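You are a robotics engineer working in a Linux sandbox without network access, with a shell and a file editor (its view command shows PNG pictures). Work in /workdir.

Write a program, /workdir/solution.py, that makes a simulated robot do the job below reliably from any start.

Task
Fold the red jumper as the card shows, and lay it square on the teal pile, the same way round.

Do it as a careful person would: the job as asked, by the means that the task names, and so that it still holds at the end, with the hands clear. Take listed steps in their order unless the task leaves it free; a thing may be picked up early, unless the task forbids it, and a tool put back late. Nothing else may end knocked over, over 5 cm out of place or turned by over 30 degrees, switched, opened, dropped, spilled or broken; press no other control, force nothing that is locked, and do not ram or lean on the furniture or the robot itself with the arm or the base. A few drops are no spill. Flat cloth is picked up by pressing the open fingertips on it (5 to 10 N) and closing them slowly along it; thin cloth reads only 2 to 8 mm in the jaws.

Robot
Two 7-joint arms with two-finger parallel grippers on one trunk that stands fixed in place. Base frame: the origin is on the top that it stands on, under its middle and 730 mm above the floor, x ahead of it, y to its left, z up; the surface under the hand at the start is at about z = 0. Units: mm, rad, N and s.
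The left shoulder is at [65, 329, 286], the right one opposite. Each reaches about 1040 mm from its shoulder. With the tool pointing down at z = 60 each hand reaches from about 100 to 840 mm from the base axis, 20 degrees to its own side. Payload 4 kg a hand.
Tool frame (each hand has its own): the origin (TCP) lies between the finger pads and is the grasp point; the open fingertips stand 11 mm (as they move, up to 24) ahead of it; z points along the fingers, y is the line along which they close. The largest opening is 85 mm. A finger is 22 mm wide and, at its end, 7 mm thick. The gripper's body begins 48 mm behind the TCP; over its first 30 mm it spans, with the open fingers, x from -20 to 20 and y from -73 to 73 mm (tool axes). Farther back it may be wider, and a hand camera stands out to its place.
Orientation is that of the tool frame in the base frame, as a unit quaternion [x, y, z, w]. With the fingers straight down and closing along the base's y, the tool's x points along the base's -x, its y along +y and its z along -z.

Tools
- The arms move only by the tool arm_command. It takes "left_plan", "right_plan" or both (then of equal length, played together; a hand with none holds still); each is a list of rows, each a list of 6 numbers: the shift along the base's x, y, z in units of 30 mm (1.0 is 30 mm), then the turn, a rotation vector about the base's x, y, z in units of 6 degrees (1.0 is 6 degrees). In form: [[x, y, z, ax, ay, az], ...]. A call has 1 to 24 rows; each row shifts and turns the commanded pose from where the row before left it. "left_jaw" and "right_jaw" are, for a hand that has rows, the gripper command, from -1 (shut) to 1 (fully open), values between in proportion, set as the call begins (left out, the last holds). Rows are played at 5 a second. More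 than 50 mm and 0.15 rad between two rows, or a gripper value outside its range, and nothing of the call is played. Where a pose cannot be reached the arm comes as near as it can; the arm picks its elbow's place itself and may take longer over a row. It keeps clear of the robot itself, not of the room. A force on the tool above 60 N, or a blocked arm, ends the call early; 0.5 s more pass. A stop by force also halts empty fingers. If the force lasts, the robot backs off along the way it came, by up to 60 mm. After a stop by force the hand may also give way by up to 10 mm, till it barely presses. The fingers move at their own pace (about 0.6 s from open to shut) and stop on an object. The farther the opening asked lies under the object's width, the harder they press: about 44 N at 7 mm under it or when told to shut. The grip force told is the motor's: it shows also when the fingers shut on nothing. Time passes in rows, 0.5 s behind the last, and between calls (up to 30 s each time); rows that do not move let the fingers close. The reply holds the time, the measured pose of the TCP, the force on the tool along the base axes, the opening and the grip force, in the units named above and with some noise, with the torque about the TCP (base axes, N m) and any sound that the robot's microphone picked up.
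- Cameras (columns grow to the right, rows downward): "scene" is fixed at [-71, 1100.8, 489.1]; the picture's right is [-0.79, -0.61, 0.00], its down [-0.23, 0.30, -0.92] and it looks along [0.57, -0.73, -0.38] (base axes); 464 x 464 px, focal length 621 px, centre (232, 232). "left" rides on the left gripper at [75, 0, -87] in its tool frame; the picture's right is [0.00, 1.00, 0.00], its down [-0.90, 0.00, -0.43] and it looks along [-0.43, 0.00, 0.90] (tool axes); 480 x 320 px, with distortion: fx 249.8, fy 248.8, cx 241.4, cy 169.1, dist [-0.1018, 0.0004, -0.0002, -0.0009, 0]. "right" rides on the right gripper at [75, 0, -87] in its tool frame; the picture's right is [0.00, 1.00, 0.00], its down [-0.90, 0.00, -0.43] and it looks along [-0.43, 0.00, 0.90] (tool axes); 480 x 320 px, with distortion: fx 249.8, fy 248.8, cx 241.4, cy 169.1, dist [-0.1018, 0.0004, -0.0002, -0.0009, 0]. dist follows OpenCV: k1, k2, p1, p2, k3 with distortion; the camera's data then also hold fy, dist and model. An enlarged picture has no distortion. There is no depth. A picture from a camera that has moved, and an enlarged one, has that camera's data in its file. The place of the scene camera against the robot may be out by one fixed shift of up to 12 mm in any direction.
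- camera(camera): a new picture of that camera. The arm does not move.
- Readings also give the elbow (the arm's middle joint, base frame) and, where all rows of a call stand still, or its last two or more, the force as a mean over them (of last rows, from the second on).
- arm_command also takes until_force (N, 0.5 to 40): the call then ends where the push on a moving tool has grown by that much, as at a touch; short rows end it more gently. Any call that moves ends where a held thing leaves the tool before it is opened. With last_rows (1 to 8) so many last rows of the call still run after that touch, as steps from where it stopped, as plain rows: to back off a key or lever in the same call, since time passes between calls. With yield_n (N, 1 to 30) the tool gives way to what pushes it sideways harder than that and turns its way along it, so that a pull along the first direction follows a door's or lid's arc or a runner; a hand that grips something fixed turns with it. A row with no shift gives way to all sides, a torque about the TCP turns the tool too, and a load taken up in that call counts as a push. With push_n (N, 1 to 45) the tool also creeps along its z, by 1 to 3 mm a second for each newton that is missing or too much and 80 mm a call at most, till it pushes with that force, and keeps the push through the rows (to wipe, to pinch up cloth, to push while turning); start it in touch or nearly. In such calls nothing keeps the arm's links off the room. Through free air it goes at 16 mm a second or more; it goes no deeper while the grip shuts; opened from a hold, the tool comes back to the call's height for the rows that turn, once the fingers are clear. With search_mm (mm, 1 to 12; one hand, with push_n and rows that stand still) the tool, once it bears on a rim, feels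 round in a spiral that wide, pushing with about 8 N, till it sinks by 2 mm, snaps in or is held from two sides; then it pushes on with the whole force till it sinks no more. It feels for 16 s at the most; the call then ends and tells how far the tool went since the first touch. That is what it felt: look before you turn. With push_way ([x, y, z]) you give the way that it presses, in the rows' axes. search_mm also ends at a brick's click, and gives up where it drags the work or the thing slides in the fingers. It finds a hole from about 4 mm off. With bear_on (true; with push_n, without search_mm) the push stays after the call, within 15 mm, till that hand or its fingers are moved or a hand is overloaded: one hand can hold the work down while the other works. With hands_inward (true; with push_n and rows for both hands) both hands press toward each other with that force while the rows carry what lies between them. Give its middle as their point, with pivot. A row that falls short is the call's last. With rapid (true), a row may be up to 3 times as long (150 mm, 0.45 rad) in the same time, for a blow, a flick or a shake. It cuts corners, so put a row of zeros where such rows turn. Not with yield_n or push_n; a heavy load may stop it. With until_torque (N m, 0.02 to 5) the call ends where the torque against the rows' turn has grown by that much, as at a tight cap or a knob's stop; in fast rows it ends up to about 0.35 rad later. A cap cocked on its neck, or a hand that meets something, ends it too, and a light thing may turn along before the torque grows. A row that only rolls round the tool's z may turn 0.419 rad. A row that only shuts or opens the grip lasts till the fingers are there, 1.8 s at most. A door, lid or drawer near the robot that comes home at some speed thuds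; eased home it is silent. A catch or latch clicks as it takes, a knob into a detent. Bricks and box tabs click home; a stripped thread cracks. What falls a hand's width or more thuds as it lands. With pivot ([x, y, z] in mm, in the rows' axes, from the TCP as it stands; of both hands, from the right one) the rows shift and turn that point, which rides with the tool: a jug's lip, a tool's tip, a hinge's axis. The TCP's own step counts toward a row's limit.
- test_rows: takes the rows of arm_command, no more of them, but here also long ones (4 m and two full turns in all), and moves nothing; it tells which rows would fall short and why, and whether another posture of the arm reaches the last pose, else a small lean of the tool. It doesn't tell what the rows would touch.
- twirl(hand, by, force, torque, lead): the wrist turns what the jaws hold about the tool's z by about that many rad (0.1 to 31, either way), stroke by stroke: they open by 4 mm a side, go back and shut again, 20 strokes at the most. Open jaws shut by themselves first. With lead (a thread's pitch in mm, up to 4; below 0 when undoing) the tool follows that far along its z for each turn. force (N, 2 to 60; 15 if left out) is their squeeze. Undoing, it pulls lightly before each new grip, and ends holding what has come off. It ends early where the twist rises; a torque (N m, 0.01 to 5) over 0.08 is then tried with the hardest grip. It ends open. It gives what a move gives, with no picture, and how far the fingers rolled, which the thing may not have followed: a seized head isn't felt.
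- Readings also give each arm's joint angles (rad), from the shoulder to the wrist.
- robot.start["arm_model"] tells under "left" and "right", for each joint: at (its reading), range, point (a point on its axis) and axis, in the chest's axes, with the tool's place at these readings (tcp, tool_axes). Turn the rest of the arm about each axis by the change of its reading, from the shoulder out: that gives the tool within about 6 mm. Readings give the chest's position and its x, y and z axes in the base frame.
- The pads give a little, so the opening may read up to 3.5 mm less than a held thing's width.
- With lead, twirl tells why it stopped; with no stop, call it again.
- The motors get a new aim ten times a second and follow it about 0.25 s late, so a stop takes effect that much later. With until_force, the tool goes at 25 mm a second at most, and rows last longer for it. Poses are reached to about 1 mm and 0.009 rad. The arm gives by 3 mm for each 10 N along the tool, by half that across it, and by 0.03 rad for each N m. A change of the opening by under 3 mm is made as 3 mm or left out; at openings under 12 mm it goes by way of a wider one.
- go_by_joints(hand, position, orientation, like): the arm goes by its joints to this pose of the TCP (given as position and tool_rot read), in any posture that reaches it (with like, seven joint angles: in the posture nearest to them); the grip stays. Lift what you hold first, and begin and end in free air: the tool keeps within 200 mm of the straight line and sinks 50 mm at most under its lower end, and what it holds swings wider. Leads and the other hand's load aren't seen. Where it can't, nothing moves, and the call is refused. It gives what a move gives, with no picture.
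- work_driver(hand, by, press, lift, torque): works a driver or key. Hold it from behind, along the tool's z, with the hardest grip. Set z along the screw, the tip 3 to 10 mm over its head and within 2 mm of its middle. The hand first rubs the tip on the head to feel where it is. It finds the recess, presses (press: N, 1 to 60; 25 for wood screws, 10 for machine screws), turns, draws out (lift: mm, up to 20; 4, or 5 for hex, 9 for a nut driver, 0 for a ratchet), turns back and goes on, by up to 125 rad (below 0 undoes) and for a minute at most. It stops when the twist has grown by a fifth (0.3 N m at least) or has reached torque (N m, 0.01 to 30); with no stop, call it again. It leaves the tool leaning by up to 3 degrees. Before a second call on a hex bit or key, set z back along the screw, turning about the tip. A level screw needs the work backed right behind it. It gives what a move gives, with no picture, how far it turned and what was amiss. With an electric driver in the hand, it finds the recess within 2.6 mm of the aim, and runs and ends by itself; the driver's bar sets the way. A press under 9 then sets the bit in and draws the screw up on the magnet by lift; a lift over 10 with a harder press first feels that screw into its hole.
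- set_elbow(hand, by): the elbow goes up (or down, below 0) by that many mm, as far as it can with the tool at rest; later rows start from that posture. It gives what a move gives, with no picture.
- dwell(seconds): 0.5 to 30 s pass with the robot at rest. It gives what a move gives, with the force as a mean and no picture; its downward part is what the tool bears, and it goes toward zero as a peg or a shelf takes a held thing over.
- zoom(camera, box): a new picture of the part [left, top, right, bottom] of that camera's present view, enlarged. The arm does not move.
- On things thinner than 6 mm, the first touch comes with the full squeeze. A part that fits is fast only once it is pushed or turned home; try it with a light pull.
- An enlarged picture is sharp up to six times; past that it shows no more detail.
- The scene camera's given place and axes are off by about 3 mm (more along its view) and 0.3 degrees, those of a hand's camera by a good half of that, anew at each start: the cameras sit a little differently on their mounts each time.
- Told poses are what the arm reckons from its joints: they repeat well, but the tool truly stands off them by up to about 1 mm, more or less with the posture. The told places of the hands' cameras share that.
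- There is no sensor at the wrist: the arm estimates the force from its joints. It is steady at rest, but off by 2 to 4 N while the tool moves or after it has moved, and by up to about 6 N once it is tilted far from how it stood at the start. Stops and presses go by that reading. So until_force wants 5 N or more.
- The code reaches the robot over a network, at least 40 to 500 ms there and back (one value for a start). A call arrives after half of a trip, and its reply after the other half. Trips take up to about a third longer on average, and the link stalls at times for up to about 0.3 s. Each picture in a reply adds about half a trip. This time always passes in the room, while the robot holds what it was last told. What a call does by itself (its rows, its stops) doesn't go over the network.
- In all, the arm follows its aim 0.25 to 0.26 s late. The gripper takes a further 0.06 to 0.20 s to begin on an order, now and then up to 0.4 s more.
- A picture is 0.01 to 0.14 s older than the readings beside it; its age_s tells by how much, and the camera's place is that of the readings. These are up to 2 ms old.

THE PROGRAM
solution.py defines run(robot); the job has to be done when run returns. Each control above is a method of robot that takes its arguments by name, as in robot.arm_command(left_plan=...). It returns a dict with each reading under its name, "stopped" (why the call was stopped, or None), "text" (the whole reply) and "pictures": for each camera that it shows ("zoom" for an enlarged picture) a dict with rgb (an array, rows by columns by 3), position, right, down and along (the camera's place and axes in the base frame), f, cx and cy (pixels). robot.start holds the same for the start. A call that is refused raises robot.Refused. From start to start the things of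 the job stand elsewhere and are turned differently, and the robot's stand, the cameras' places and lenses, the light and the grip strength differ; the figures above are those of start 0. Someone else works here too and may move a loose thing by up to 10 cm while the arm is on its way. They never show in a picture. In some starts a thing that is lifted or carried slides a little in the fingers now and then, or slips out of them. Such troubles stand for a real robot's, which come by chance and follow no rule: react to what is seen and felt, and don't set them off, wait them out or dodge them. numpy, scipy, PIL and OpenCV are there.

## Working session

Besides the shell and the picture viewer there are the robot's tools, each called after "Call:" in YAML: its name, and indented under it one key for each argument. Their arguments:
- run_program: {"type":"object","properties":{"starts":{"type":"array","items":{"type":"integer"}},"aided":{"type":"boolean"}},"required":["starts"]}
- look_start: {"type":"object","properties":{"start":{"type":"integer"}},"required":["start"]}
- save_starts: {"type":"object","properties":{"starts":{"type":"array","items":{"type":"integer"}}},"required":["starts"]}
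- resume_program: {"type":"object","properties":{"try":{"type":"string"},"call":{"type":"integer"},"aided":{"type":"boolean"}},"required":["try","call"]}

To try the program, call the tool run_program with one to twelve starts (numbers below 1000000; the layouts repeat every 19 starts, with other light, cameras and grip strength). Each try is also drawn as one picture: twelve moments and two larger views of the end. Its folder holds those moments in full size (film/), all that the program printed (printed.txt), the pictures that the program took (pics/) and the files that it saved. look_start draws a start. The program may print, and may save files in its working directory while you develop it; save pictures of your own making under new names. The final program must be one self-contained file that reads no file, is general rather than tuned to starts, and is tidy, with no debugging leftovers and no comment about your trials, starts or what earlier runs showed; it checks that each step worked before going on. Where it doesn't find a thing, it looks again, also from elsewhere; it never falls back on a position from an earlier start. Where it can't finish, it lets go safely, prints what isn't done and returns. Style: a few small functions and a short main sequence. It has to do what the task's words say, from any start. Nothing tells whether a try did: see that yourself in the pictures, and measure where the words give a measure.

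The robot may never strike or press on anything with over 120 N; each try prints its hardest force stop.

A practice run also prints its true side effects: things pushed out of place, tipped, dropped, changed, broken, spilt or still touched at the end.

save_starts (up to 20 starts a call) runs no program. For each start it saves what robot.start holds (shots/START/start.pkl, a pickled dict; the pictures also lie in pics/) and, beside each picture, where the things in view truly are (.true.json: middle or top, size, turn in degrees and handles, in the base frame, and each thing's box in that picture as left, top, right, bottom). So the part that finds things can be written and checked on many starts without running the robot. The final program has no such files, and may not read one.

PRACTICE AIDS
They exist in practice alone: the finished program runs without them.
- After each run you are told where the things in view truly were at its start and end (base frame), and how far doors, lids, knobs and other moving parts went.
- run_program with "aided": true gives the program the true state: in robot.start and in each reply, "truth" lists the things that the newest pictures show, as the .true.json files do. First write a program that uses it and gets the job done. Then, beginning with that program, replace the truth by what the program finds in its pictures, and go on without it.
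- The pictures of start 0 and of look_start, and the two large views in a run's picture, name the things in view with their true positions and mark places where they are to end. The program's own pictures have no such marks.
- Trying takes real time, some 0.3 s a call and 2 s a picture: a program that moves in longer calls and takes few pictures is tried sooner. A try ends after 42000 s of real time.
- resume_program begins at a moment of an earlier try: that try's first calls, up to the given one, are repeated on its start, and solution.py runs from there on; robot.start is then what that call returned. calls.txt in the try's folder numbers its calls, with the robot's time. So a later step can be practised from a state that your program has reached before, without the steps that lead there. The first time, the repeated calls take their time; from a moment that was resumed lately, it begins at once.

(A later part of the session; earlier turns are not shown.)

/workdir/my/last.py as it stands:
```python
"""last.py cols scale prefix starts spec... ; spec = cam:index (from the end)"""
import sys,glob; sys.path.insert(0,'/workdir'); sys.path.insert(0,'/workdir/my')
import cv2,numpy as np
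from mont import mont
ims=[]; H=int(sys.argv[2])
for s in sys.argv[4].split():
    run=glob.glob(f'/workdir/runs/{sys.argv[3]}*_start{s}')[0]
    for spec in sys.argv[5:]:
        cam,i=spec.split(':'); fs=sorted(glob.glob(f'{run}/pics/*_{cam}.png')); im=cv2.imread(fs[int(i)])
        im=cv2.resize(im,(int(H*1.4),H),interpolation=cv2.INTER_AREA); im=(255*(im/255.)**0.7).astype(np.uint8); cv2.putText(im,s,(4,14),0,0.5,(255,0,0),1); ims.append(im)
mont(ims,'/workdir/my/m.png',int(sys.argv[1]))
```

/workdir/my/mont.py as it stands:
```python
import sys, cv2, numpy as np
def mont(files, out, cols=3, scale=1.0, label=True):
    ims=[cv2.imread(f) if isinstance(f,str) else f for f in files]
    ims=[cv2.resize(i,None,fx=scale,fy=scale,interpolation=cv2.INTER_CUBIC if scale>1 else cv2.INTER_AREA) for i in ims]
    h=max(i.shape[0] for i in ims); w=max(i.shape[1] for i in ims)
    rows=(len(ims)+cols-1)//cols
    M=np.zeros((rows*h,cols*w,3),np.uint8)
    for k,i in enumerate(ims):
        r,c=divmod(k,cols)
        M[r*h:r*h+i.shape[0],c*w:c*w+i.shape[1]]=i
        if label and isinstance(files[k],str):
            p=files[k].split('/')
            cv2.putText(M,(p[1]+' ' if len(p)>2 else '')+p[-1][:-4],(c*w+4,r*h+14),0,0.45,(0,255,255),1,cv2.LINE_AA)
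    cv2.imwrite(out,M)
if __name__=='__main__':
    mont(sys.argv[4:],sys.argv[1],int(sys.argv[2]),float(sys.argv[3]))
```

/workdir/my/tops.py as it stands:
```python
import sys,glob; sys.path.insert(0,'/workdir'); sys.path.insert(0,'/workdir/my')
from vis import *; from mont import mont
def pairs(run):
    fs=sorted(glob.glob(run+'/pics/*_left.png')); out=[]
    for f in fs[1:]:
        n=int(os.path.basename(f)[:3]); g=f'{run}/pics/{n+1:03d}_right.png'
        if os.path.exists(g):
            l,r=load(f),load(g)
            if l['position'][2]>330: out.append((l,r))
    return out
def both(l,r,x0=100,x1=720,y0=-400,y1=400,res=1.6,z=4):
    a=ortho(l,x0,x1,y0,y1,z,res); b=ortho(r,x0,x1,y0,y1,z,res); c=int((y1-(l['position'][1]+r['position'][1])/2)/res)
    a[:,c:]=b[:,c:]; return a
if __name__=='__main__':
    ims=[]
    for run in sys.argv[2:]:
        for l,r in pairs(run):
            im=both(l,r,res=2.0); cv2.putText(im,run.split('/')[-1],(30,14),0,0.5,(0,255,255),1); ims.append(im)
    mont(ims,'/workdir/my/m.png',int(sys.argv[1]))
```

Call:
run_program:
  starts: [17,36,55,74,93,112,131,150,169,188,207,226]
  aided: true

```text
start 17: the program crashed; ended at 91 s after 33 calls; force stops 0; side effects: jumper is still touched; picture: runs/016_start17/film.png
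truly, at the start (base frame, mm): red jumper middle [502.0, 233.0, 24.0], its own corners (two of the hem, then the upper outer ends) [[504.0, 330.0, 5.0], [601.0, 158.0, 3.0], [532.0, 193.0, 9.0], [449.0, 221.0, 3.0]], the middle of its top edge [565.0, 265.0, 1.0], 20% lying open; folding card middle [610.0, 620.0, 133.0], turned -90.0 degrees; folded teal jumper middle [329.0, 684.0, 38.0], turned -115.0 degrees; folded teal jumper middle [333.0, 688.0, 13.0], turned -118.0 degrees
truly, at the end (base frame, mm): red jumper middle [532.0, -44.0, 6.0], its own corners (two of the hem, then the upper outer ends) [[645.0, 89.0, 9.0], [583.0, -296.0, 11.0], [404.0, -185.0, 1.0], [399.0, 126.0, 8.0]], the middle of its top edge [348.0, -34.0, 3.0], 79% lying open
Traceback (most recent call last):
  File "solution.py", line 68, in run
    down(b,G,W); shut(b,G,{own:sh,other:v*W/2}); b.move(**way,step=35); b.log('folded'); b.logq(); let_go({own:d,other:v})
                                                                                                   ~~~~~~^^^^^^^^^^^^^^^^^
  File "solution.py", line 49, in let_go
    b.move(**{h:[b.pose(h)+P(*(22*d),14),b.pose(h)+P(*(30*d),90)] for h,d in dirs.items()})
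    ~~~~~~^^^^^^^^^^^^^^^^^^^^^^^^^^^^^^^^^^^^^^^^^^^^^^^^^^^^^^^^^^^^^^^^^^^^^^^^^^^^^^^^^
  File "/workdir/lib2.py", line 57, in move
    if miss>40: print(s.s['text']); raise RuntimeError('move failed')
                                    ^^^^^^^^^^^^^^^^^^^^^^^^^^^^^^^^^
RuntimeError: move failed

start 36: the program crashed; ended at 80 s after 29 calls; force stops 0; side effects: jumper is still touched; picture: runs/016_start36/film.png
truly, at the start (base frame, mm): red jumper middle [502.0, 233.0, 24.0], its own corners (two of the hem, then the upper outer ends) [[504.0, 330.0, 5.0], [601.0, 158.0, 3.0], [532.0, 193.0, 9.0], [449.0, 221.0, 3.0]], the middle of its top edge [565.0, 265.0, 1.0], 20% lying open; folding card middle [610.0, 620.0, 133.0], turned -90.0 degrees; folded teal jumper middle [329.0, 684.0, 38.0], turned -115.0 degrees; folded teal jumper middle [333.0, 688.0, 13.0], turned -118.0 degrees
truly, at the end (base frame, mm): red jumper middle [518.0, -8.0, 5.0], its own corners (two of the hem, then the upper outer ends) [[543.0, 280.0, 27.0], [575.0, -272.0, 6.0], [392.0, -169.0, 1.0], [389.0, 137.0, 1.0]], the middle of its top edge [340.0, -18.0, 6.0], 91% lying open; folding card middle [610.0, 620.0, 133.0], turned -90.0 degrees
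Traceback (most recent call last):
  File "solution.py", line 56, in run
    down(b,G,W); shut(b,G,{h:v*W/2 for h in G}); b.move(**way,step=30); b.log('folded'); let_go({h:v for h in HANDS})
    ~~~~^^^^^^^
  File "/workdir/lib2.py", line 101, in down
    b.move(**G,step=25,far=732); b.log('down')
    ~~~~~~^^^^^^^^^^^^^^^^^^^^^
  File "/workdir/lib2.py", line 57, in move
    if miss>40: print(s.s['text']); raise RuntimeError('move failed')
                                    ^^^^^^^^^^^^^^^^^^^^^^^^^^^^^^^^^
RuntimeError: move failed

start 55: the program crashed; ended at 15 s after 3 calls; force stops 0; side effects: none; picture: runs/016_start55/film.png
truly, at the start (base frame, mm): red jumper middle [502.0, 233.0, 24.0], its own corners (two of the hem, then the upper outer ends) [[504.0, 330.0, 5.0], [601.0, 158.0, 3.0], [532.0, 193.0, 9.0], [449.0, 221.0, 3.0]], the middle of its top edge [565.0, 265.0, 1.0], 20% lying open; folding card middle [610.0, 620.0, 133.0], turned -90.0 degrees; folded teal jumper middle [329.0, 684.0, 38.0], turned -115.0 degrees; folded teal jumper middle [333.0, 688.0, 13.0], turned -118.0 degrees
truly, at the end (base frame, mm): red jumper middle [502.0, 233.0, 24.0], its own corners (two of the hem, then the upper outer ends) [[504.0, 330.0, 5.0], [601.0, 158.0, 3.0], [532.0, 193.0, 9.0], [449.0, 221.0, 3.0]], the middle of its top edge [565.0, 265.0, 1.0], 20% lying open; folding card middle [610.0, 620.0, 133.0], turned -90.0 degrees; folded teal jumper middle [329.0, 684.0, 38.0], turned -115.0 degrees; folded teal jumper middle [333.0, 688.0, 13.0], turned -118.0 degrees
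Traceback (most recent call last):
  File "solution.py", line 17, in run
    pinch(b,G,30)
    ~~~~~^^^^^^^^
  File "/workdir/lib2.py", line 103, in pinch
    down(b,G,W)
    ~~~~^^^^^^^
  File "/workdir/lib2.py", line 100, in down
    b.move(**{h:[P(G[h][0],G[h][1],min(b.pose(h)[2],150),*G[h][3:]),G[h]+P(0,0,50)] for h in G},jaw=W)
    ~~~~~~^^^^^^^^^^^^^^^^^^^^^^^^^^^^^^^^^^^^^^^^^^^^^^^^^^^^^^^^^^^^^^^^^^^^^^^^^^^^^^^^^^^^^^^^^^^^
  File "/workdir/lib2.py", line 57, in move
    if miss>40: print(s.s['text']); raise RuntimeError('move failed')
                                    ^^^^^^^^^^^^^^^^^^^^^^^^^^^^^^^^^
RuntimeError: move failed

start 74: the program crashed; ended at 162 s after 78 calls; force stops 1, the hardest at 60 N; side effects: none; picture: runs/016_start74/film.png
truly, at the start (base frame, mm): red jumper middle [502.0, 233.0, 24.0], its own corners (two of the hem, then the upper outer ends) [[504.0, 331.0, 5.0], [601.0, 158.0, 3.0], [532.0, 194.0, 9.0], [449.0, 221.0, 3.0]], the middle of its top edge [564.0, 265.0, 1.0], 20% lying open; folding card middle [609.0, 620.0, 133.0], turned -90.0 degrees; folded teal jumper middle [328.0, 685.0, 38.0], turned -115.0 degrees; folded teal jumper middle [332.0, 688.0, 13.0], turned -118.0 degrees
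truly, at the end (base frame, mm): red jumper middle [544.0, -5.0, 11.0], its own corners (two of the hem, then the upper outer ends) [[650.0, -43.0, 8.0], [692.0, 40.0, 28.0], [417.0, -5.0, 17.0], [404.0, 14.0, 24.0]], the middle of its top edge [347.0, -21.0, 3.0], 40% lying open
Traceback (most recent call last):
  File "solution.py", line 81, in run
    pinch(b,G,W,shift=unit(F.a+180)*W/2)
    ~~~~~^^^^^^^^^^^^^^^^^^^^^^^^^^^^^^^
  File "/workdir/lib2.py", line 103, in pinch
    down(b,G,W)
    ~~~~^^^^^^^
  File "/workdir/lib2.py", line 100, in down
    b.move(**{h:[P(G[h][0],G[h][1],min(b.pose(h)[2],150),*G[h][3:]),G[h]+P(0,0,50)] for h in G},jaw=W)
    ~~~~~~^^^^^^^^^^^^^^^^^^^^^^^^^^^^^^^^^^^^^^^^^^^^^^^^^^^^^^^^^^^^^^^^^^^^^^^^^^^^^^^^^^^^^^^^^^^^
  File "/workdir/lib2.py", line 57, in move
    if miss>40: print(s.s['text']); raise RuntimeError('move failed')
                                    ^^^^^^^^^^^^^^^^^^^^^^^^^^^^^^^^^
RuntimeError: move failed

start 93: the program crashed; ended at 101 s after 33 calls; force stops 1, the hardest at 60 N; side effects: jumper is still touched; picture: runs/016_start93/film.png
truly, at the start (base frame, mm): red jumper middle [502.0, 233.0, 24.0], its own corners (two of the hem, then the upper outer ends) [[504.0, 331.0, 5.0], [601.0, 158.0, 3.0], [532.0, 194.0, 9.0], [449.0, 221.0, 3.0]], the middle of its top edge [564.0, 265.0, 1.0], 20% lying open; folding card middle [609.0, 620.0, 133.0], turned -90.0 degrees; folded teal jumper middle [328.0, 685.0, 38.0], turned -115.0 degrees; folded teal jumper middle [332.0, 688.0, 13.0], turned -118.0 degrees
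truly, at the end (base frame, mm): red jumper middle [530.0, -33.0, 7.0], its own corners (two of the hem, then the upper outer ends) [[619.0, 98.0, 14.0], [555.0, -254.0, 18.0], [393.0, -166.0, 1.0], [406.0, 145.0, 8.0]], the middle of its top edge [347.0, -11.0, 2.0], 76% lying open
Traceback (most recent call last):
  File "solution.py", line 68, in run
    down(b,G,W); shut(b,G,{own:sh,other:v*W/2}); b.move(**way,step=35); b.log('folded'); b.logq(); let_go({own:d,other:v})
                                                                                                   ~~~~~~^^^^^^^^^^^^^^^^^
  File "solution.py", line 49, in let_go
    b.move(**{h:[b.pose(h)+P(*(22*d),14),b.pose(h)+P(*(30*d),90)] for h,d in dirs.items()})
    ~~~~~~^^^^^^^^^^^^^^^^^^^^^^^^^^^^^^^^^^^^^^^^^^^^^^^^^^^^^^^^^^^^^^^^^^^^^^^^^^^^^^^^^
  File "/workdir/lib2.py", line 57, in move
    if miss>40: print(s.s['text']); raise RuntimeError('move failed')
                                    ^^^^^^^^^^^^^^^^^^^^^^^^^^^^^^^^^
RuntimeError: move failed

start 112: the program crashed; ended at 47 s after 11 calls; force stops 1, the hardest at 60 N; side effects: none; picture: runs/016_start112/film.png
truly, at the start (base frame, mm): red jumper middle [502.0, 233.0, 24.0], its own corners (two of the hem, then the upper outer ends) [[504.0, 330.0, 5.0], [601.0, 158.0, 3.0], [532.0, 193.0, 9.0], [449.0, 221.0, 3.0]], the middle of its top edge [565.0, 265.0, 1.0], 20% lying open; folding card middle [610.0, 620.0, 133.0], turned -90.0 degrees
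truly, at the end (base frame, mm): red jumper middle [439.0, -7.0, 7.0], its own corners (two of the hem, then the upper outer ends) [[548.0, 274.0, 11.0], [539.0, -257.0, 16.0], [383.0, -171.0, 1.0], [392.0, 143.0, 1.0]], the middle of its top edge [338.0, -15.0, 2.0], 64% lying open; folding card middle [625.0, 661.0, 133.0], turned -86.0 degrees; folded teal jumper middle [329.0, 684.0, 38.0], turned -115.0 degrees; folded teal jumper middle [333.0, 688.0, 13.0], turned -118.0 degrees
Traceback (most recent call last):
  File "solution.py", line 26, in run
    pts=halves(look(b,'look1',x=340)); mid=np.median(pts[:,1]); pts=pts[abs(pts[:,1]-mid)<180]
               ~~~~^^^^^^^^^^^^^^^^^
  File "/workdir/lib2.py", line 97, in look
    b.move(**W,jaw=40); b.log(tag); b.tidy()
    ~~~~~~^^^^^^^^^^^^
  File "/workdir/lib2.py", line 57, in move
    if miss>40: print(s.s['text']); raise RuntimeError('move failed')
                                    ^^^^^^^^^^^^^^^^^^^^^^^^^^^^^^^^^
RuntimeError: move failed

start 131: the program crashed; ended at 98 s after 36 calls; force stops 1, the hardest at 60 N; side effects: none; picture: runs/016_start131/film.png
truly, at the start (base frame, mm): red jumper middle [502.0, 233.0, 24.0], its own corners (two of the hem, then the upper outer ends) [[504.0, 331.0, 5.0], [601.0, 158.0, 3.0], [532.0, 194.0, 9.0], [449.0, 221.0, 3.0]], the middle of its top edge [564.0, 265.0, 1.0], 20% lying open; folding card middle [609.0, 620.0, 133.0], turned -90.0 degrees; folded teal jumper middle [328.0, 685.0, 38.0], turned -115.0 degrees; folded teal jumper middle [332.0, 688.0, 13.0], turned -118.0 degrees
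truly, at the end (base frame, mm): red jumper middle [527.0, -75.0, 7.0], its own corners (two of the hem, then the upper outer ends) [[672.0, -50.0, 14.0], [543.0, -302.0, 9.0], [398.0, -179.0, 5.0], [402.0, 22.0, 20.0]], the middle of its top edge [343.0, -29.0, 2.0], 69% lying open
Traceback (most recent call last):
  File "solution.py", line 71, in run
    down(b,{own:g},W); shut(b,{own:g},{own:v*W/2}); b.move(**{own:w},step=30); let_go({own:v})
    ~~~~^^^^^^^^^^^^^
  File "/workdir/lib2.py", line 100, in down
    b.move(**{h:[P(G[h][0],G[h][1],min(b.pose(h)[2],150),*G[h][3:]),G[h]+P(0,0,50)] for h in G},jaw=W)
    ~~~~~~^^^^^^^^^^^^^^^^^^^^^^^^^^^^^^^^^^^^^^^^^^^^^^^^^^^^^^^^^^^^^^^^^^^^^^^^^^^^^^^^^^^^^^^^^^^^
  File "/workdir/lib2.py", line 57, in move
    if miss>40: print(s.s['text']); raise RuntimeError('move failed')
                                    ^^^^^^^^^^^^^^^^^^^^^^^^^^^^^^^^^
RuntimeError: move failed

start 150: the program crashed; ended at 80 s after 31 calls; force stops 2, the hardest at 88 N; side effects: jumper is still touched; picture: runs/016_start150/film.png
truly, at the start (base frame, mm): red jumper middle [502.0, 233.0, 24.0], its own corners (two of the hem, then the upper outer ends) [[504.0, 331.0, 5.0], [601.0, 158.0, 3.0], [532.0, 194.0, 9.0], [449.0, 221.0, 3.0]], the middle of its top edge [564.0, 265.0, 1.0], 20% lying open; folding card middle [609.0, 620.0, 133.0], turned -90.0 degrees; folded teal jumper middle [328.0, 685.0, 38.0], turned -115.0 degrees
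truly, at the end (base frame, mm): red jumper middle [509.0, -24.0, 8.0], its own corners (two of the hem, then the upper outer ends) [[496.0, 309.0, 14.0], [526.0, -283.0, 23.0], [393.0, -167.0, 2.0], [413.0, 59.0, 59.0]], the middle of its top edge [341.0, -16.0, 2.0], 81% lying open
Traceback (most recent call last):
  File "solution.py", line 56, in run
    down(b,G,W); shut(b,G,{h:v*W/2 for h in G}); b.move(**way,step=30); b.log('folded'); let_go({h:v for h in HANDS})
                                                 ~~~~~~^^^^^^^^^^^^^^^
  File "/workdir/lib2.py", line 57, in move
    if miss>40: print(s.s['text']); raise RuntimeError('move failed')
                                    ^^^^^^^^^^^^^^^^^^^^^^^^^^^^^^^^^
RuntimeError: move failed

start 169: the program crashed; ended at 97 s after 35 calls; force stops 0; side effects: none; picture: runs/016_start169/film.png
truly, at the start (base frame, mm): red jumper middle [502.0, 233.0, 24.0], its own corners (two of the hem, then the upper outer ends) [[504.0, 331.0, 5.0], [601.0, 158.0, 3.0], [532.0, 194.0, 9.0], [449.0, 221.0, 3.0]], the middle of its top edge [564.0, 265.0, 1.0], 20% lying open; folding card middle [609.0, 620.0, 133.0], turned -90.0 degrees; folded teal jumper middle [328.0, 685.0, 38.0], turned -115.0 degrees; folded teal jumper middle [332.0, 688.0, 13.0], turned -118.0 degrees
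truly, at the end (base frame, mm): red jumper middle [524.0, -66.0, 7.0], its own corners (two of the hem, then the upper outer ends) [[632.0, -57.0, 5.0], [533.0, -244.0, 8.0], [395.0, -173.0, 1.0], [397.0, 30.0, 21.0]], the middle of its top edge [340.0, -23.0, 3.0], 69% lying open
Traceback (most recent call last):
  File "solution.py", line 71, in run
    down(b,{own:g},W); shut(b,{own:g},{own:v*W/2}); b.move(**{own:w},step=30); let_go({own:v})
    ~~~~^^^^^^^^^^^^^
  File "/workdir/lib2.py", line 100, in down
    b.move(**{h:[P(G[h][0],G[h][1],min(b.pose(h)[2],150),*G[h][3:]),G[h]+P(0,0,50)] for h in G},jaw=W)
    ~~~~~~^^^^^^^^^^^^^^^^^^^^^^^^^^^^^^^^^^^^^^^^^^^^^^^^^^^^^^^^^^^^^^^^^^^^^^^^^^^^^^^^^^^^^^^^^^^^
  File "/workdir/lib2.py", line 57, in move
    if miss>40: print(s.s['text']); raise RuntimeError('move failed')
                                    ^^^^^^^^^^^^^^^^^^^^^^^^^^^^^^^^^
RuntimeError: move failed

start 188: the program crashed; ended at 96 s after 33 calls; force stops 0; side effects: none; picture: runs/016_start188/film.png
truly, at the start (base frame, mm): red jumper middle [502.0, 233.0, 24.0], its own corners (two of the hem, then the upper outer ends) [[504.0, 330.0, 5.0], [601.0, 158.0, 3.0], [532.0, 193.0, 9.0], [449.0, 221.0, 3.0]], the middle of its top edge [565.0, 265.0, 1.0], 20% lying open; folding card middle [610.0, 620.0, 133.0], turned -90.0 degrees; folded teal jumper middle [329.0, 684.0, 38.0], turned -115.0 degrees; folded teal jumper middle [333.0, 688.0, 13.0], turned -118.0 degrees
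truly, at the end (base frame, mm): red jumper middle [519.0, -27.0, 7.0], its own corners (two of the hem, then the upper outer ends) [[452.0, 223.0, 26.0], [539.0, -242.0, 11.0], [405.0, -164.0, 1.0], [407.0, 30.0, 22.0]], the middle of its top edge [354.0, -15.0, 3.0], 72% lying open
Traceback (most recent call last):
  File "solution.py", line 56, in run
    down(b,G,W); shut(b,G,{h:v*W/2 for h in G}); b.move(**way,step=30); b.log('folded'); let_go({h:v for h in HANDS})
                                                                                         ~~~~~~^^^^^^^^^^^^^^^^^^^^^^
  File "solution.py", line 49, in let_go
    b.move(**{h:[b.pose(h)+P(*(22*d),14),b.pose(h)+P(*(30*d),90)] for h,d in dirs.items()})
    ~~~~~~^^^^^^^^^^^^^^^^^^^^^^^^^^^^^^^^^^^^^^^^^^^^^^^^^^^^^^^^^^^^^^^^^^^^^^^^^^^^^^^^^
  File "/workdir/lib2.py", line 57, in move
    if miss>40: print(s.s['text']); raise RuntimeError('move failed')
                                    ^^^^^^^^^^^^^^^^^^^^^^^^^^^^^^^^^
RuntimeError: move failed

start 207: the program crashed; ended at 90 s after 32 calls; force stops 0; side effects: jumper is still touched; picture: runs/016_start207/film.png
truly, at the start (base frame, mm): red jumper middle [502.0, 233.0, 24.0], its own corners (two of the hem, then the upper outer ends) [[504.0, 331.0, 5.0], [601.0, 158.0, 3.0], [532.0, 194.0, 9.0], [449.0, 221.0, 3.0]], the middle of its top edge [564.0, 265.0, 1.0], 20% lying open; folding card middle [609.0, 620.0, 133.0], turned -90.0 degrees; folded teal jumper middle [328.0, 685.0, 38.0], turned -115.0 degrees; folded teal jumper middle [332.0, 688.0, 13.0], turned -118.0 degrees
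truly, at the end (base frame, mm): red jumper middle [509.0, -58.0, 29.0], its own corners (two of the hem, then the upper outer ends) [[465.0, -11.0, 185.0], [519.0, -273.0, 15.0], [398.0, -177.0, 2.0], [401.0, 46.0, 53.0]], the middle of its top edge [340.0, -29.0, 2.0], 66% lying open
Traceback (most recent call last):
  File "solution.py", line 68, in run
    down(b,G,W); shut(b,G,{own:sh,other:v*W/2}); b.move(**way,step=35); b.log('folded'); b.logq(); let_go({own:d,other:v})
                                                 ~~~~~~^^^^^^^^^^^^^^^
  File "/workdir/lib2.py", line 57, in move
    if miss>40: print(s.s['text']); raise RuntimeError('move failed')
                                    ^^^^^^^^^^^^^^^^^^^^^^^^^^^^^^^^^
RuntimeError: move failed

start 226: the program crashed; ended at 191 s after 78 calls; force stops 0; side effects: none; picture: runs/016_start226/film.png
truly, at the start (base frame, mm): red jumper middle [502.0, 233.0, 24.0], its own corners (two of the hem, then the upper outer ends) [[504.0, 331.0, 5.0], [601.0, 158.0, 3.0], [532.0, 194.0, 9.0], [449.0, 221.0, 3.0]], the middle of its top edge [564.0, 265.0, 1.0], 20% lying open; folding card middle [609.0, 620.0, 133.0], turned -90.0 degrees; folded teal jumper middle [328.0, 685.0, 38.0], turned -115.0 degrees; folded teal jumper middle [332.0, 688.0, 13.0], turned -118.0 degrees
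truly, at the end (base frame, mm): red jumper middle [542.0, -11.0, 11.0], its own corners (two of the hem, then the upper outer ends) [[675.0, -56.0, 10.0], [665.0, 20.0, 10.0], [406.0, -28.0, 21.0], [418.0, 10.0, 13.0]], the middle of its top edge [348.0, -24.0, 3.0], 40% lying open
Traceback (most recent call last):
  File "solution.py", line 81, in run
    pinch(b,G,W,shift=unit(F.a+180)*W/2)
    ~~~~~^^^^^^^^^^^^^^^^^^^^^^^^^^^^^^^
  File "/workdir/lib2.py", line 103, in pinch
    down(b,G,W)
    ~~~~^^^^^^^
  File "/workdir/lib2.py", line 100, in down
    b.move(**{h:[P(G[h][0],G[h][1],min(b.pose(h)[2],150),*G[h][3:]),G[h]+P(0,0,50)] for h in G},jaw=W)
    ~~~~~~^^^^^^^^^^^^^^^^^^^^^^^^^^^^^^^^^^^^^^^^^^^^^^^^^^^^^^^^^^^^^^^^^^^^^^^^^^^^^^^^^^^^^^^^^^^^
  File "/workdir/lib2.py", line 57, in move
    if miss>40: print(s.s['text']); raise RuntimeError('move failed')
                                    ^^^^^^^^^^^^^^^^^^^^^^^^^^^^^^^^^
RuntimeError: move failed
```

```bash
cd /workdir && for s in 55 112 150 207 17 188 169; do echo "=== $s"; grep -B1 -A3 TROUBLE runs/016_start$s/log.txt | cut -c1-230 | head -12; done; grep -h -E "^(variant|hem|frame|cuff)" runs/016_start{74,226,17,36}/log.txt | cut -c1-200; BOX="(190,740,-350,350)" RES=1.75 python3 my/stage.py 4 016 look2
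```

```text
=== 55
variant S4 s 312 rel 0 carry 2
   TROUBLE stopped in row 1 (left hand): the arm was blocked (hand on something outside); the commanded pose is now the measured one [] miss 369
[trouble] t=15.2 real=13 l:[417, 426, 283, -224, -2, -2] F[0.9, 1.9, -0.1] w85.1 r:[380, -100, 200, 0, 0, 0] F[0.3, -0.2, 0.2] w85.1
     left [0.661, 0.368, 1.319, 1.672, -0.368, 1.436, -1.658] [190.0, 241.2, 675.9]
     right [0.623, 0.291, 0.007, 1.796, -0.005, 1.052, -0.613] [161.1, -264.2, 689.1]
=== 112
     right [-0.005, -0.105, 0.019, 1.819, 0.003, 1.424, 1.59] [16.1, -335.1, 704.2]
   TROUBLE stopped in row 19 (left hand): the force on the tool passed its limit at 60 N (the readings are from after the stop); the commanded pose is now the measured one [] miss 2
[trouble] t=42.8 real=748 l:[556, 292, 28, 60, -24, -24] F[0.1, -1.4, 3.1] w3.2 r:[554, -292, 26, 120, -25, 25] F[-0.9, -0.9, 0.2] w4.1
     left [-0.096, 1.098, 0.12, 1.063, -0.428, 1.513, -0.73] [432.9, 371.9, 477.0]
     right [-0.215, 1.117, -0.134, 1.049, -0.241, 1.484, 2.3] [427.9, -416.0, 471.0]
--
[open] t=44.3 real=780 l:[556, 291, 27, 60, -24, -24] F[-0.1, -1.0, 2.3] w50.0 r:[554, -292, 26, 120, -25, 25] F[-0.5, -0.9, -0.1] w50.0
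   TROUBLE stopped in row 1 (right hand): the arm was blocked (hand on something outside); the commanded pose is now the measured one [] miss 17
[trouble] t=45.4 real=786 l:[573, 308, 41, 60, -25, -23] F[-0.6, -0.4, 2.2] w50.0 r:[572, -310, 39, 120, -25, 25] F[0.0, -1.1, -1.1] w50.0
     left [-0.113, 1.126, 0.127, 0.944, -0.415, 1.606, -0.752] [437.0, 379.0, 466.1]
     right [-0.229, 1.147, -0.133, 0.923, -0.23, 1.581, 2.292] [432.1, -421.9, 459.9]
   TROUBLE stopped in row 2 (left hand): the arm was blocked; the commanded pose is now the measured one [] miss 135
=== 150
     right [-0.003, -0.103, 0.026, 1.817, -0.003, 1.426, 1.6] [17.1, -334.9, 704.1]
   TROUBLE stopped in row 19 (left hand): the force on the tool passed its limit at 65 N (the readings are from after the stop); the commanded pose is now the measured one [] miss 12
[trouble] t=37.9 real=612 l:[511, 316, 33, 61, -22, -22] F[1.2, -0.1, -1.8] w2.7 r:[511, -318, 31, 120, -23, 23] F[0.7, 0.5, 0.0] w3.1
     left [-0.106, 0.972, 0.168, 1.319, -0.428, 1.372, -0.634] [405.9, 372.0, 522.0]
     right [-0.243, 0.998, -0.091, 1.281, -0.241, 1.354, 2.381] [402.0, -420.0, 513.9]
--
[open] t=39.1 real=637 l:[511, 316, 33, 61, -22, -23] F[1.4, 0.3, -1.7] w50.8 r:[512, -318, 32, 120, -23, 23] F[0.8, 0.1, -0.2] w50.0
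   TROUBLE stopped in row 1 (left hand): the force on the tool passed its limit at 88 N (the readings are from after the stop); the commanded pose is now the measured one [] miss 25
[trouble] t=40.0 real=654 l:[520, 329, 51, 62, -22, -23] F[1.0, -1.5, -1.7] w50.4 r:[533, -335, 46, 120, -23, 23] F[0.5, -0.2, 0.5] w50.0
     left [-0.122, 0.967, 0.176, 1.26, -0.419, 1.44, -0.651] [404.1, 377.9, 523.8]
     right [-0.26, 1.018, -0.091, 1.171, -0.229, 1.44, 2.372] [404.0, -427.1, 508.0]
--
=== 207
[shut] t=84.9 real=1003 l:[493, 309, 3, -22, -2, -6] F[-0.4, 0.0, 2.2] w3.5 r:[387, 107, 2, 1, -4, -6] F[0.5, -0.6, 2.1] w2.0
   TROUBLE None ['left hand out of reach, approached as far as the arm can: row 2 (row 2: the arm would meet the other arm; short by 4.0 mm and 0.017 rad)'] miss 219
[trouble] t=90.3 real=1139 l:[487, 4, 192, 33, 0, 0] F[1.1, 0.4, -0.6] w3.2 r:[387, 46, 51, 1, -4, 18] F[-1.9, -1.5, -0.9] w1.7
     left [0.798, 0.614, 0.26, 1.309, -0.157, 1.239, -1.108] [233.9, 159.8, 629.1]
     right [0.307, 0.733, -0.531, 1.84, 0.113, 0.487, -0.777] [328.2, -252.1, 601.1]
=== 17
[shut] t=83.5 real=1037 l:[541, 293, 5, -54, -4, -4] F[1.5, 1.4, 7.2] w2.8 r:[300, 99, 2, 27, -1, -7] F[0.1, 0.3, -0.8] w0.0
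   TROUBLE stopped in row 24 (left hand): the arm was blocked (forearm on something outside); the commanded pose is now the measured one [] miss 22
[trouble] t=89.1 real=1163 l:[627, 72, 34, 102, -14, -3] F[2.8, -0.7, -2.0] w2.4 r:[336, 28, 18, 28, -15, 21] F[-0.1, -1.4, -0.1] w0.0
     left [0.489, 1.21, 0.499, 0.668, -0.576, 1.578, -1.944] [410.9, 150.0, 432.1]
     right [0.148, 0.881, -0.677, 1.883, 0.12, 0.511, -0.246] [379.0, -289.2, 556.8]
--
[open] t=89.8 real=1178 l:[625, 73, 35, 102, -15, -3] F[-1.2, 0.7, -0.6] w26.4 r:[336, 27, 18, 28, -15, 20] F[0.3, -1.1, 0.9] w26.0
   TROUBLE stopped in row 2 (left hand): the arm was blocked (forearm on something outside); the commanded pose is now the measured one [] miss 95
[trouble] t=90.8 real=1192 l:[623, 72, 35, 102, -15, -3] F[0.0, 1.0, 0.0] w26.4 r:[337, 26, 19, 28, -15, 21] F[-1.7, -1.1, 0.8] w26.0
     left [0.489, 1.21, 0.497, 0.667, -0.574, 1.59, -1.95] [410.8, 150.2, 432.0]
     right [0.143, 0.876, -0.677, 1.885, 0.119, 0.515, -0.241] [379.1, -290.9, 557.9]
=== 188
[shut] t=89.9 real=1095 l:[392, 105, 3, 3, -4, -6] F[0.1, 1.1, -0.6] w2.9 r:[669, 106, 4, 3, 7, -2] F[-10.6, -4.1, 7.8] w4.1
   TROUBLE None [] miss 20
[trouble] t=92.7 real=1160 l:[395, 25, 18, 4, -6, 25] F[0.1, 0.4, 0.0] w2.9 r:[655, 72, 18, 7, 1, 22] F[-29.1, 12.5, 14.7] w3.5
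     left [0.956, 0.951, 0.148, 1.36, 0.089, 1.23, -0.953] [262.1, 52.9, 529.0]
     right [0.264, 1.152, -0.466, 0.955, 0.108, 0.899, -0.354] [431.0, -236.0, 460.1]
--
[open] t=93.9 real=1183 l:[395, 26, 18, 4, -6, 25] F[0.1, 0.3, -0.5] w25.5 r:[654, 72, 18, 7, 1, 22] F[-31.0, 11.9, 13.4] w25.5
   TROUBLE stopped in row 3 (right hand): the arm was blocked (hand on something outside); the commanded pose is now the measured one [] miss 70
[trouble] t=95.9 real=1209 l:[397, -5, 108, 4, -6, 25] F[-0.3, 1.1, -1.6] w25.5 r:[635, 35, 41, 5, -7, 22] F[1.9, 0.2, 0.5] w25.5
     left [0.979, 0.873, 0.148, 1.187, 0.087, 1.482, -0.946] [245.1, 64.8, 555.0]
     right [0.202, 1.157, -0.487, 0.869, 0.044, 1.131, -0.33] [438.1, -259.1, 457.9]
=== 169
[open] t=91.0 real=1232 l:[607, -54, 12, 72, -9, -1] F[0.8, -0.1, -0.6] w26.4 r:[403, 21, 16, 5, -6, 24] F[-1.7, 1.5, 2.1] w26.1
   TROUBLE None [] miss 25
[trouble] t=94.8 real=1251 l:[657, 101, 99, 1, 2, -4] F[-26.1, -11.4, -9.9] w26.4 r:[339, -199, 170, 0, 0, 0] F[-0.8, 1.1, 0.9] w26.1
     left [0.372, 0.897, 0.089, 1.054, -0.145, 1.145, -0.278] [369.0, 215.0, 547.9]
     right [-0.117, 0.204, -0.637, 2.084, 0.154, 0.897, -0.613] [140.0, -345.9, 699.1]
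   TROUBLE stopped in row 3 (left hand): the arm was blocked (hand on something outside); the commanded pose is now the measured one [] miss 51
[trouble] t=96.6 real=1253 l:[661, 101, 97, 0, 5, -4] F[-1.7, 0.0, -0.5] w36.3 r:[340, -199, 170, 0, 0, 0] F[-0.6, 0.2, 0.9] w26.1
     left [0.384, 0.86, 0.093, 1.143, -0.133, 1.031, -0.258] [358.2, 215.0, 560.0]
     right [-0.115, 0.206, -0.637, 2.08, 0.155, 0.901, -0.613] [141.9, -346.0, 698.1]
variant S6 s 312 rel 0 carry 3
hem {'left': array([292., 120.]), 'right': array([ 288., -124.])} crease 488.7
frame [327.74402007 -12.55733445] 0.8646835774019099 30:51/-70 55:113/-128 100:218/-226 200:348/-327 260:141/-144 340:129/-128 ends 16 356
cuff left [198.55230321 343.99537624] 62.379709194478735 221.20389328090192
cuff right [ 202.26127364 -325.05344792] -59.02929477227391 206.49305483234795
cuff left [141.51130179 269.12471418] 79.56514197721215 251.2805263995939
cuff right [ 193.71195942 -297.24588884] -70.45519888573983 292.07520664442404
variant S6 s 312 rel 2 carry 1
hem {'left': array([282., 114.]), 'right': array([ 274., -128.])} crease 482.7
frame [326.62086133 -25.29690992] 2.7324323485472672 30:59/-68 55:118/-132 100:206/-232 200:336/-291 260:146/-147 340:127/-126 ends 13 357
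cuff left [186.35072878 346.92708666] 65.57291776151 218.48395822243563
cuff right [ 181.58843456 -313.04084504] -62.589223501881634 185.91358386029705
cuff left [131.63639732 287.01616749] 82.34144693999914 267.40142453516575
cuff right [ 175.23553984 -289.57314628] -73.50457450275442 279.0585232296509
variant S4 s 285 rel 0 carry 0
hem {'left': array([296.,  98.]), 'right': array([ 300., -154.])} crease 498.7
frame [302.79280334 -41.52408816] 27.55291546983774 30:-43/-263 55:-4/-347 100:48/-388 200:141/-240 260:166/-253 340:194/-171 ends 22 407
cuff left [387.63479302 190.65568641] 8.321307906919401 294.73778190771077
cuff right [ 241.41308472 -286.20818567] -43.54481456124598 200.61522324172154
cuff left [387.63479302 190.65568641] 8.321307906919401 294.73778190771077
variant S6 s 285 rel 0 carry 1
hem {'left': array([278., 110.]), 'right': array([ 278., -134.])} crease 482.7
frame [352.20825267 112.4946613 ] -15.032829280455406 30:47/-155 55:120/-193 100:205/-247 200:77/-341 260:83/-368 340:66/-176 ends 25 392
cuff left [146.98915482 244.3383221 ] 62.108994202134056 108.9998450162634
cuff right [ 319.02868265 -359.48719846] -43.47848395803278 307.3574928273186
```

View /workdir/my/m.png

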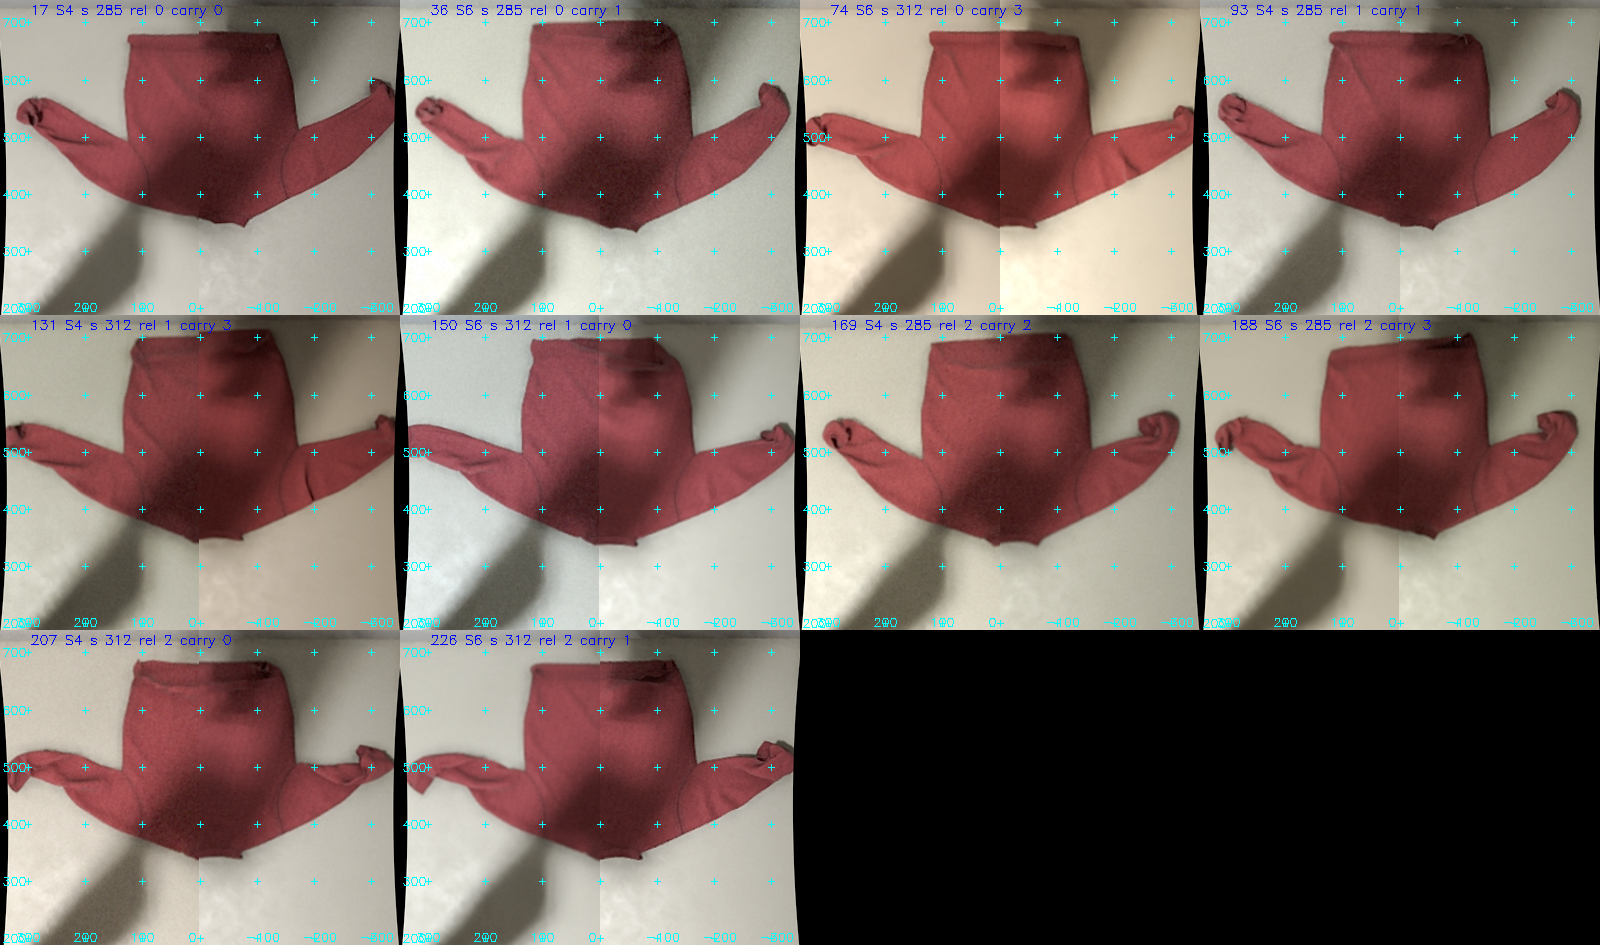

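```bash
cd /workdir && ONLY="74 226" BOX="(300,740,-350,350)" RES=1.35 python3 my/stage.py 3 016 side:0 lookT:0 lookT:1; cp my/m.png my/m1.png; python3 my/last.py 4 270 016 "17 74 93 150 169 226" zoom:0 zoom:1; grep -h -E "lookT|top_z" runs/016_start{74,226}/log.txt | cut -c1-200 | tail -24 | grep -A1 lookT
```

```text
[lookT] t=108.3 real=1235 l:[419, 131, 380, 90, 0, 6] F[0.3, -0.5, 0.9] w40.0 r:[420, -131, 380, -90, 0, -6] F[-1.0, -1.0, -0.1] w40.5
    truth centre=[526, -74, 7] own_corners=[[647, -65, 5], [537, -303, 4], [399, -168, 2], [400, 14, 23]] neck=[343, -18, 2] top_z=33 0.63
--
[lookT] t=157.6 real=1517 l:[420, 130, 381, 90, 0, 6] F[0.1, -1.3, 0.4] w40.0 r:[420, -130, 380, -90, 0, -6] F[-0.9, 1.3, -1.3] w40.0
    truth centre=[544, -5, 11] own_corners=[[650, -43, 8], [692, 40, 28], [417, -5, 17], [404, 14, 24]] neck=[347, -21, 3] top_z=37 0.4
--
[lookT] t=124.6 real=1353 l:[419, 130, 380, 90, 0, 6] F[1.3, 0.0, -0.3] w40.0 r:[420, -130, 380, -90, 0, -6] F[-0.7, -1.7, -0.6] w40.0
    truth centre=[528, -77, 7] own_corners=[[673, -76, 11], [524, -273, 4], [397, -175, 3], [415, 8, 13]] neck=[344, -23, 3] top_z=35 0.63
--
[lookT] t=182.8 real=1616 l:[420, 131, 381, 90, 0, 6] F[0.3, -1.0, -0.5] w40.4 r:[421, -130, 380, -90, 0, -6] F[0.2, -0.2, -0.5] w39.6
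    truth centre=[542, -11, 11] own_corners=[[675, -56, 10], [665, 20, 10], [406, -28, 21], [418, 10, 13]] neck=[348, -24, 3] top_z=42 0.4
```

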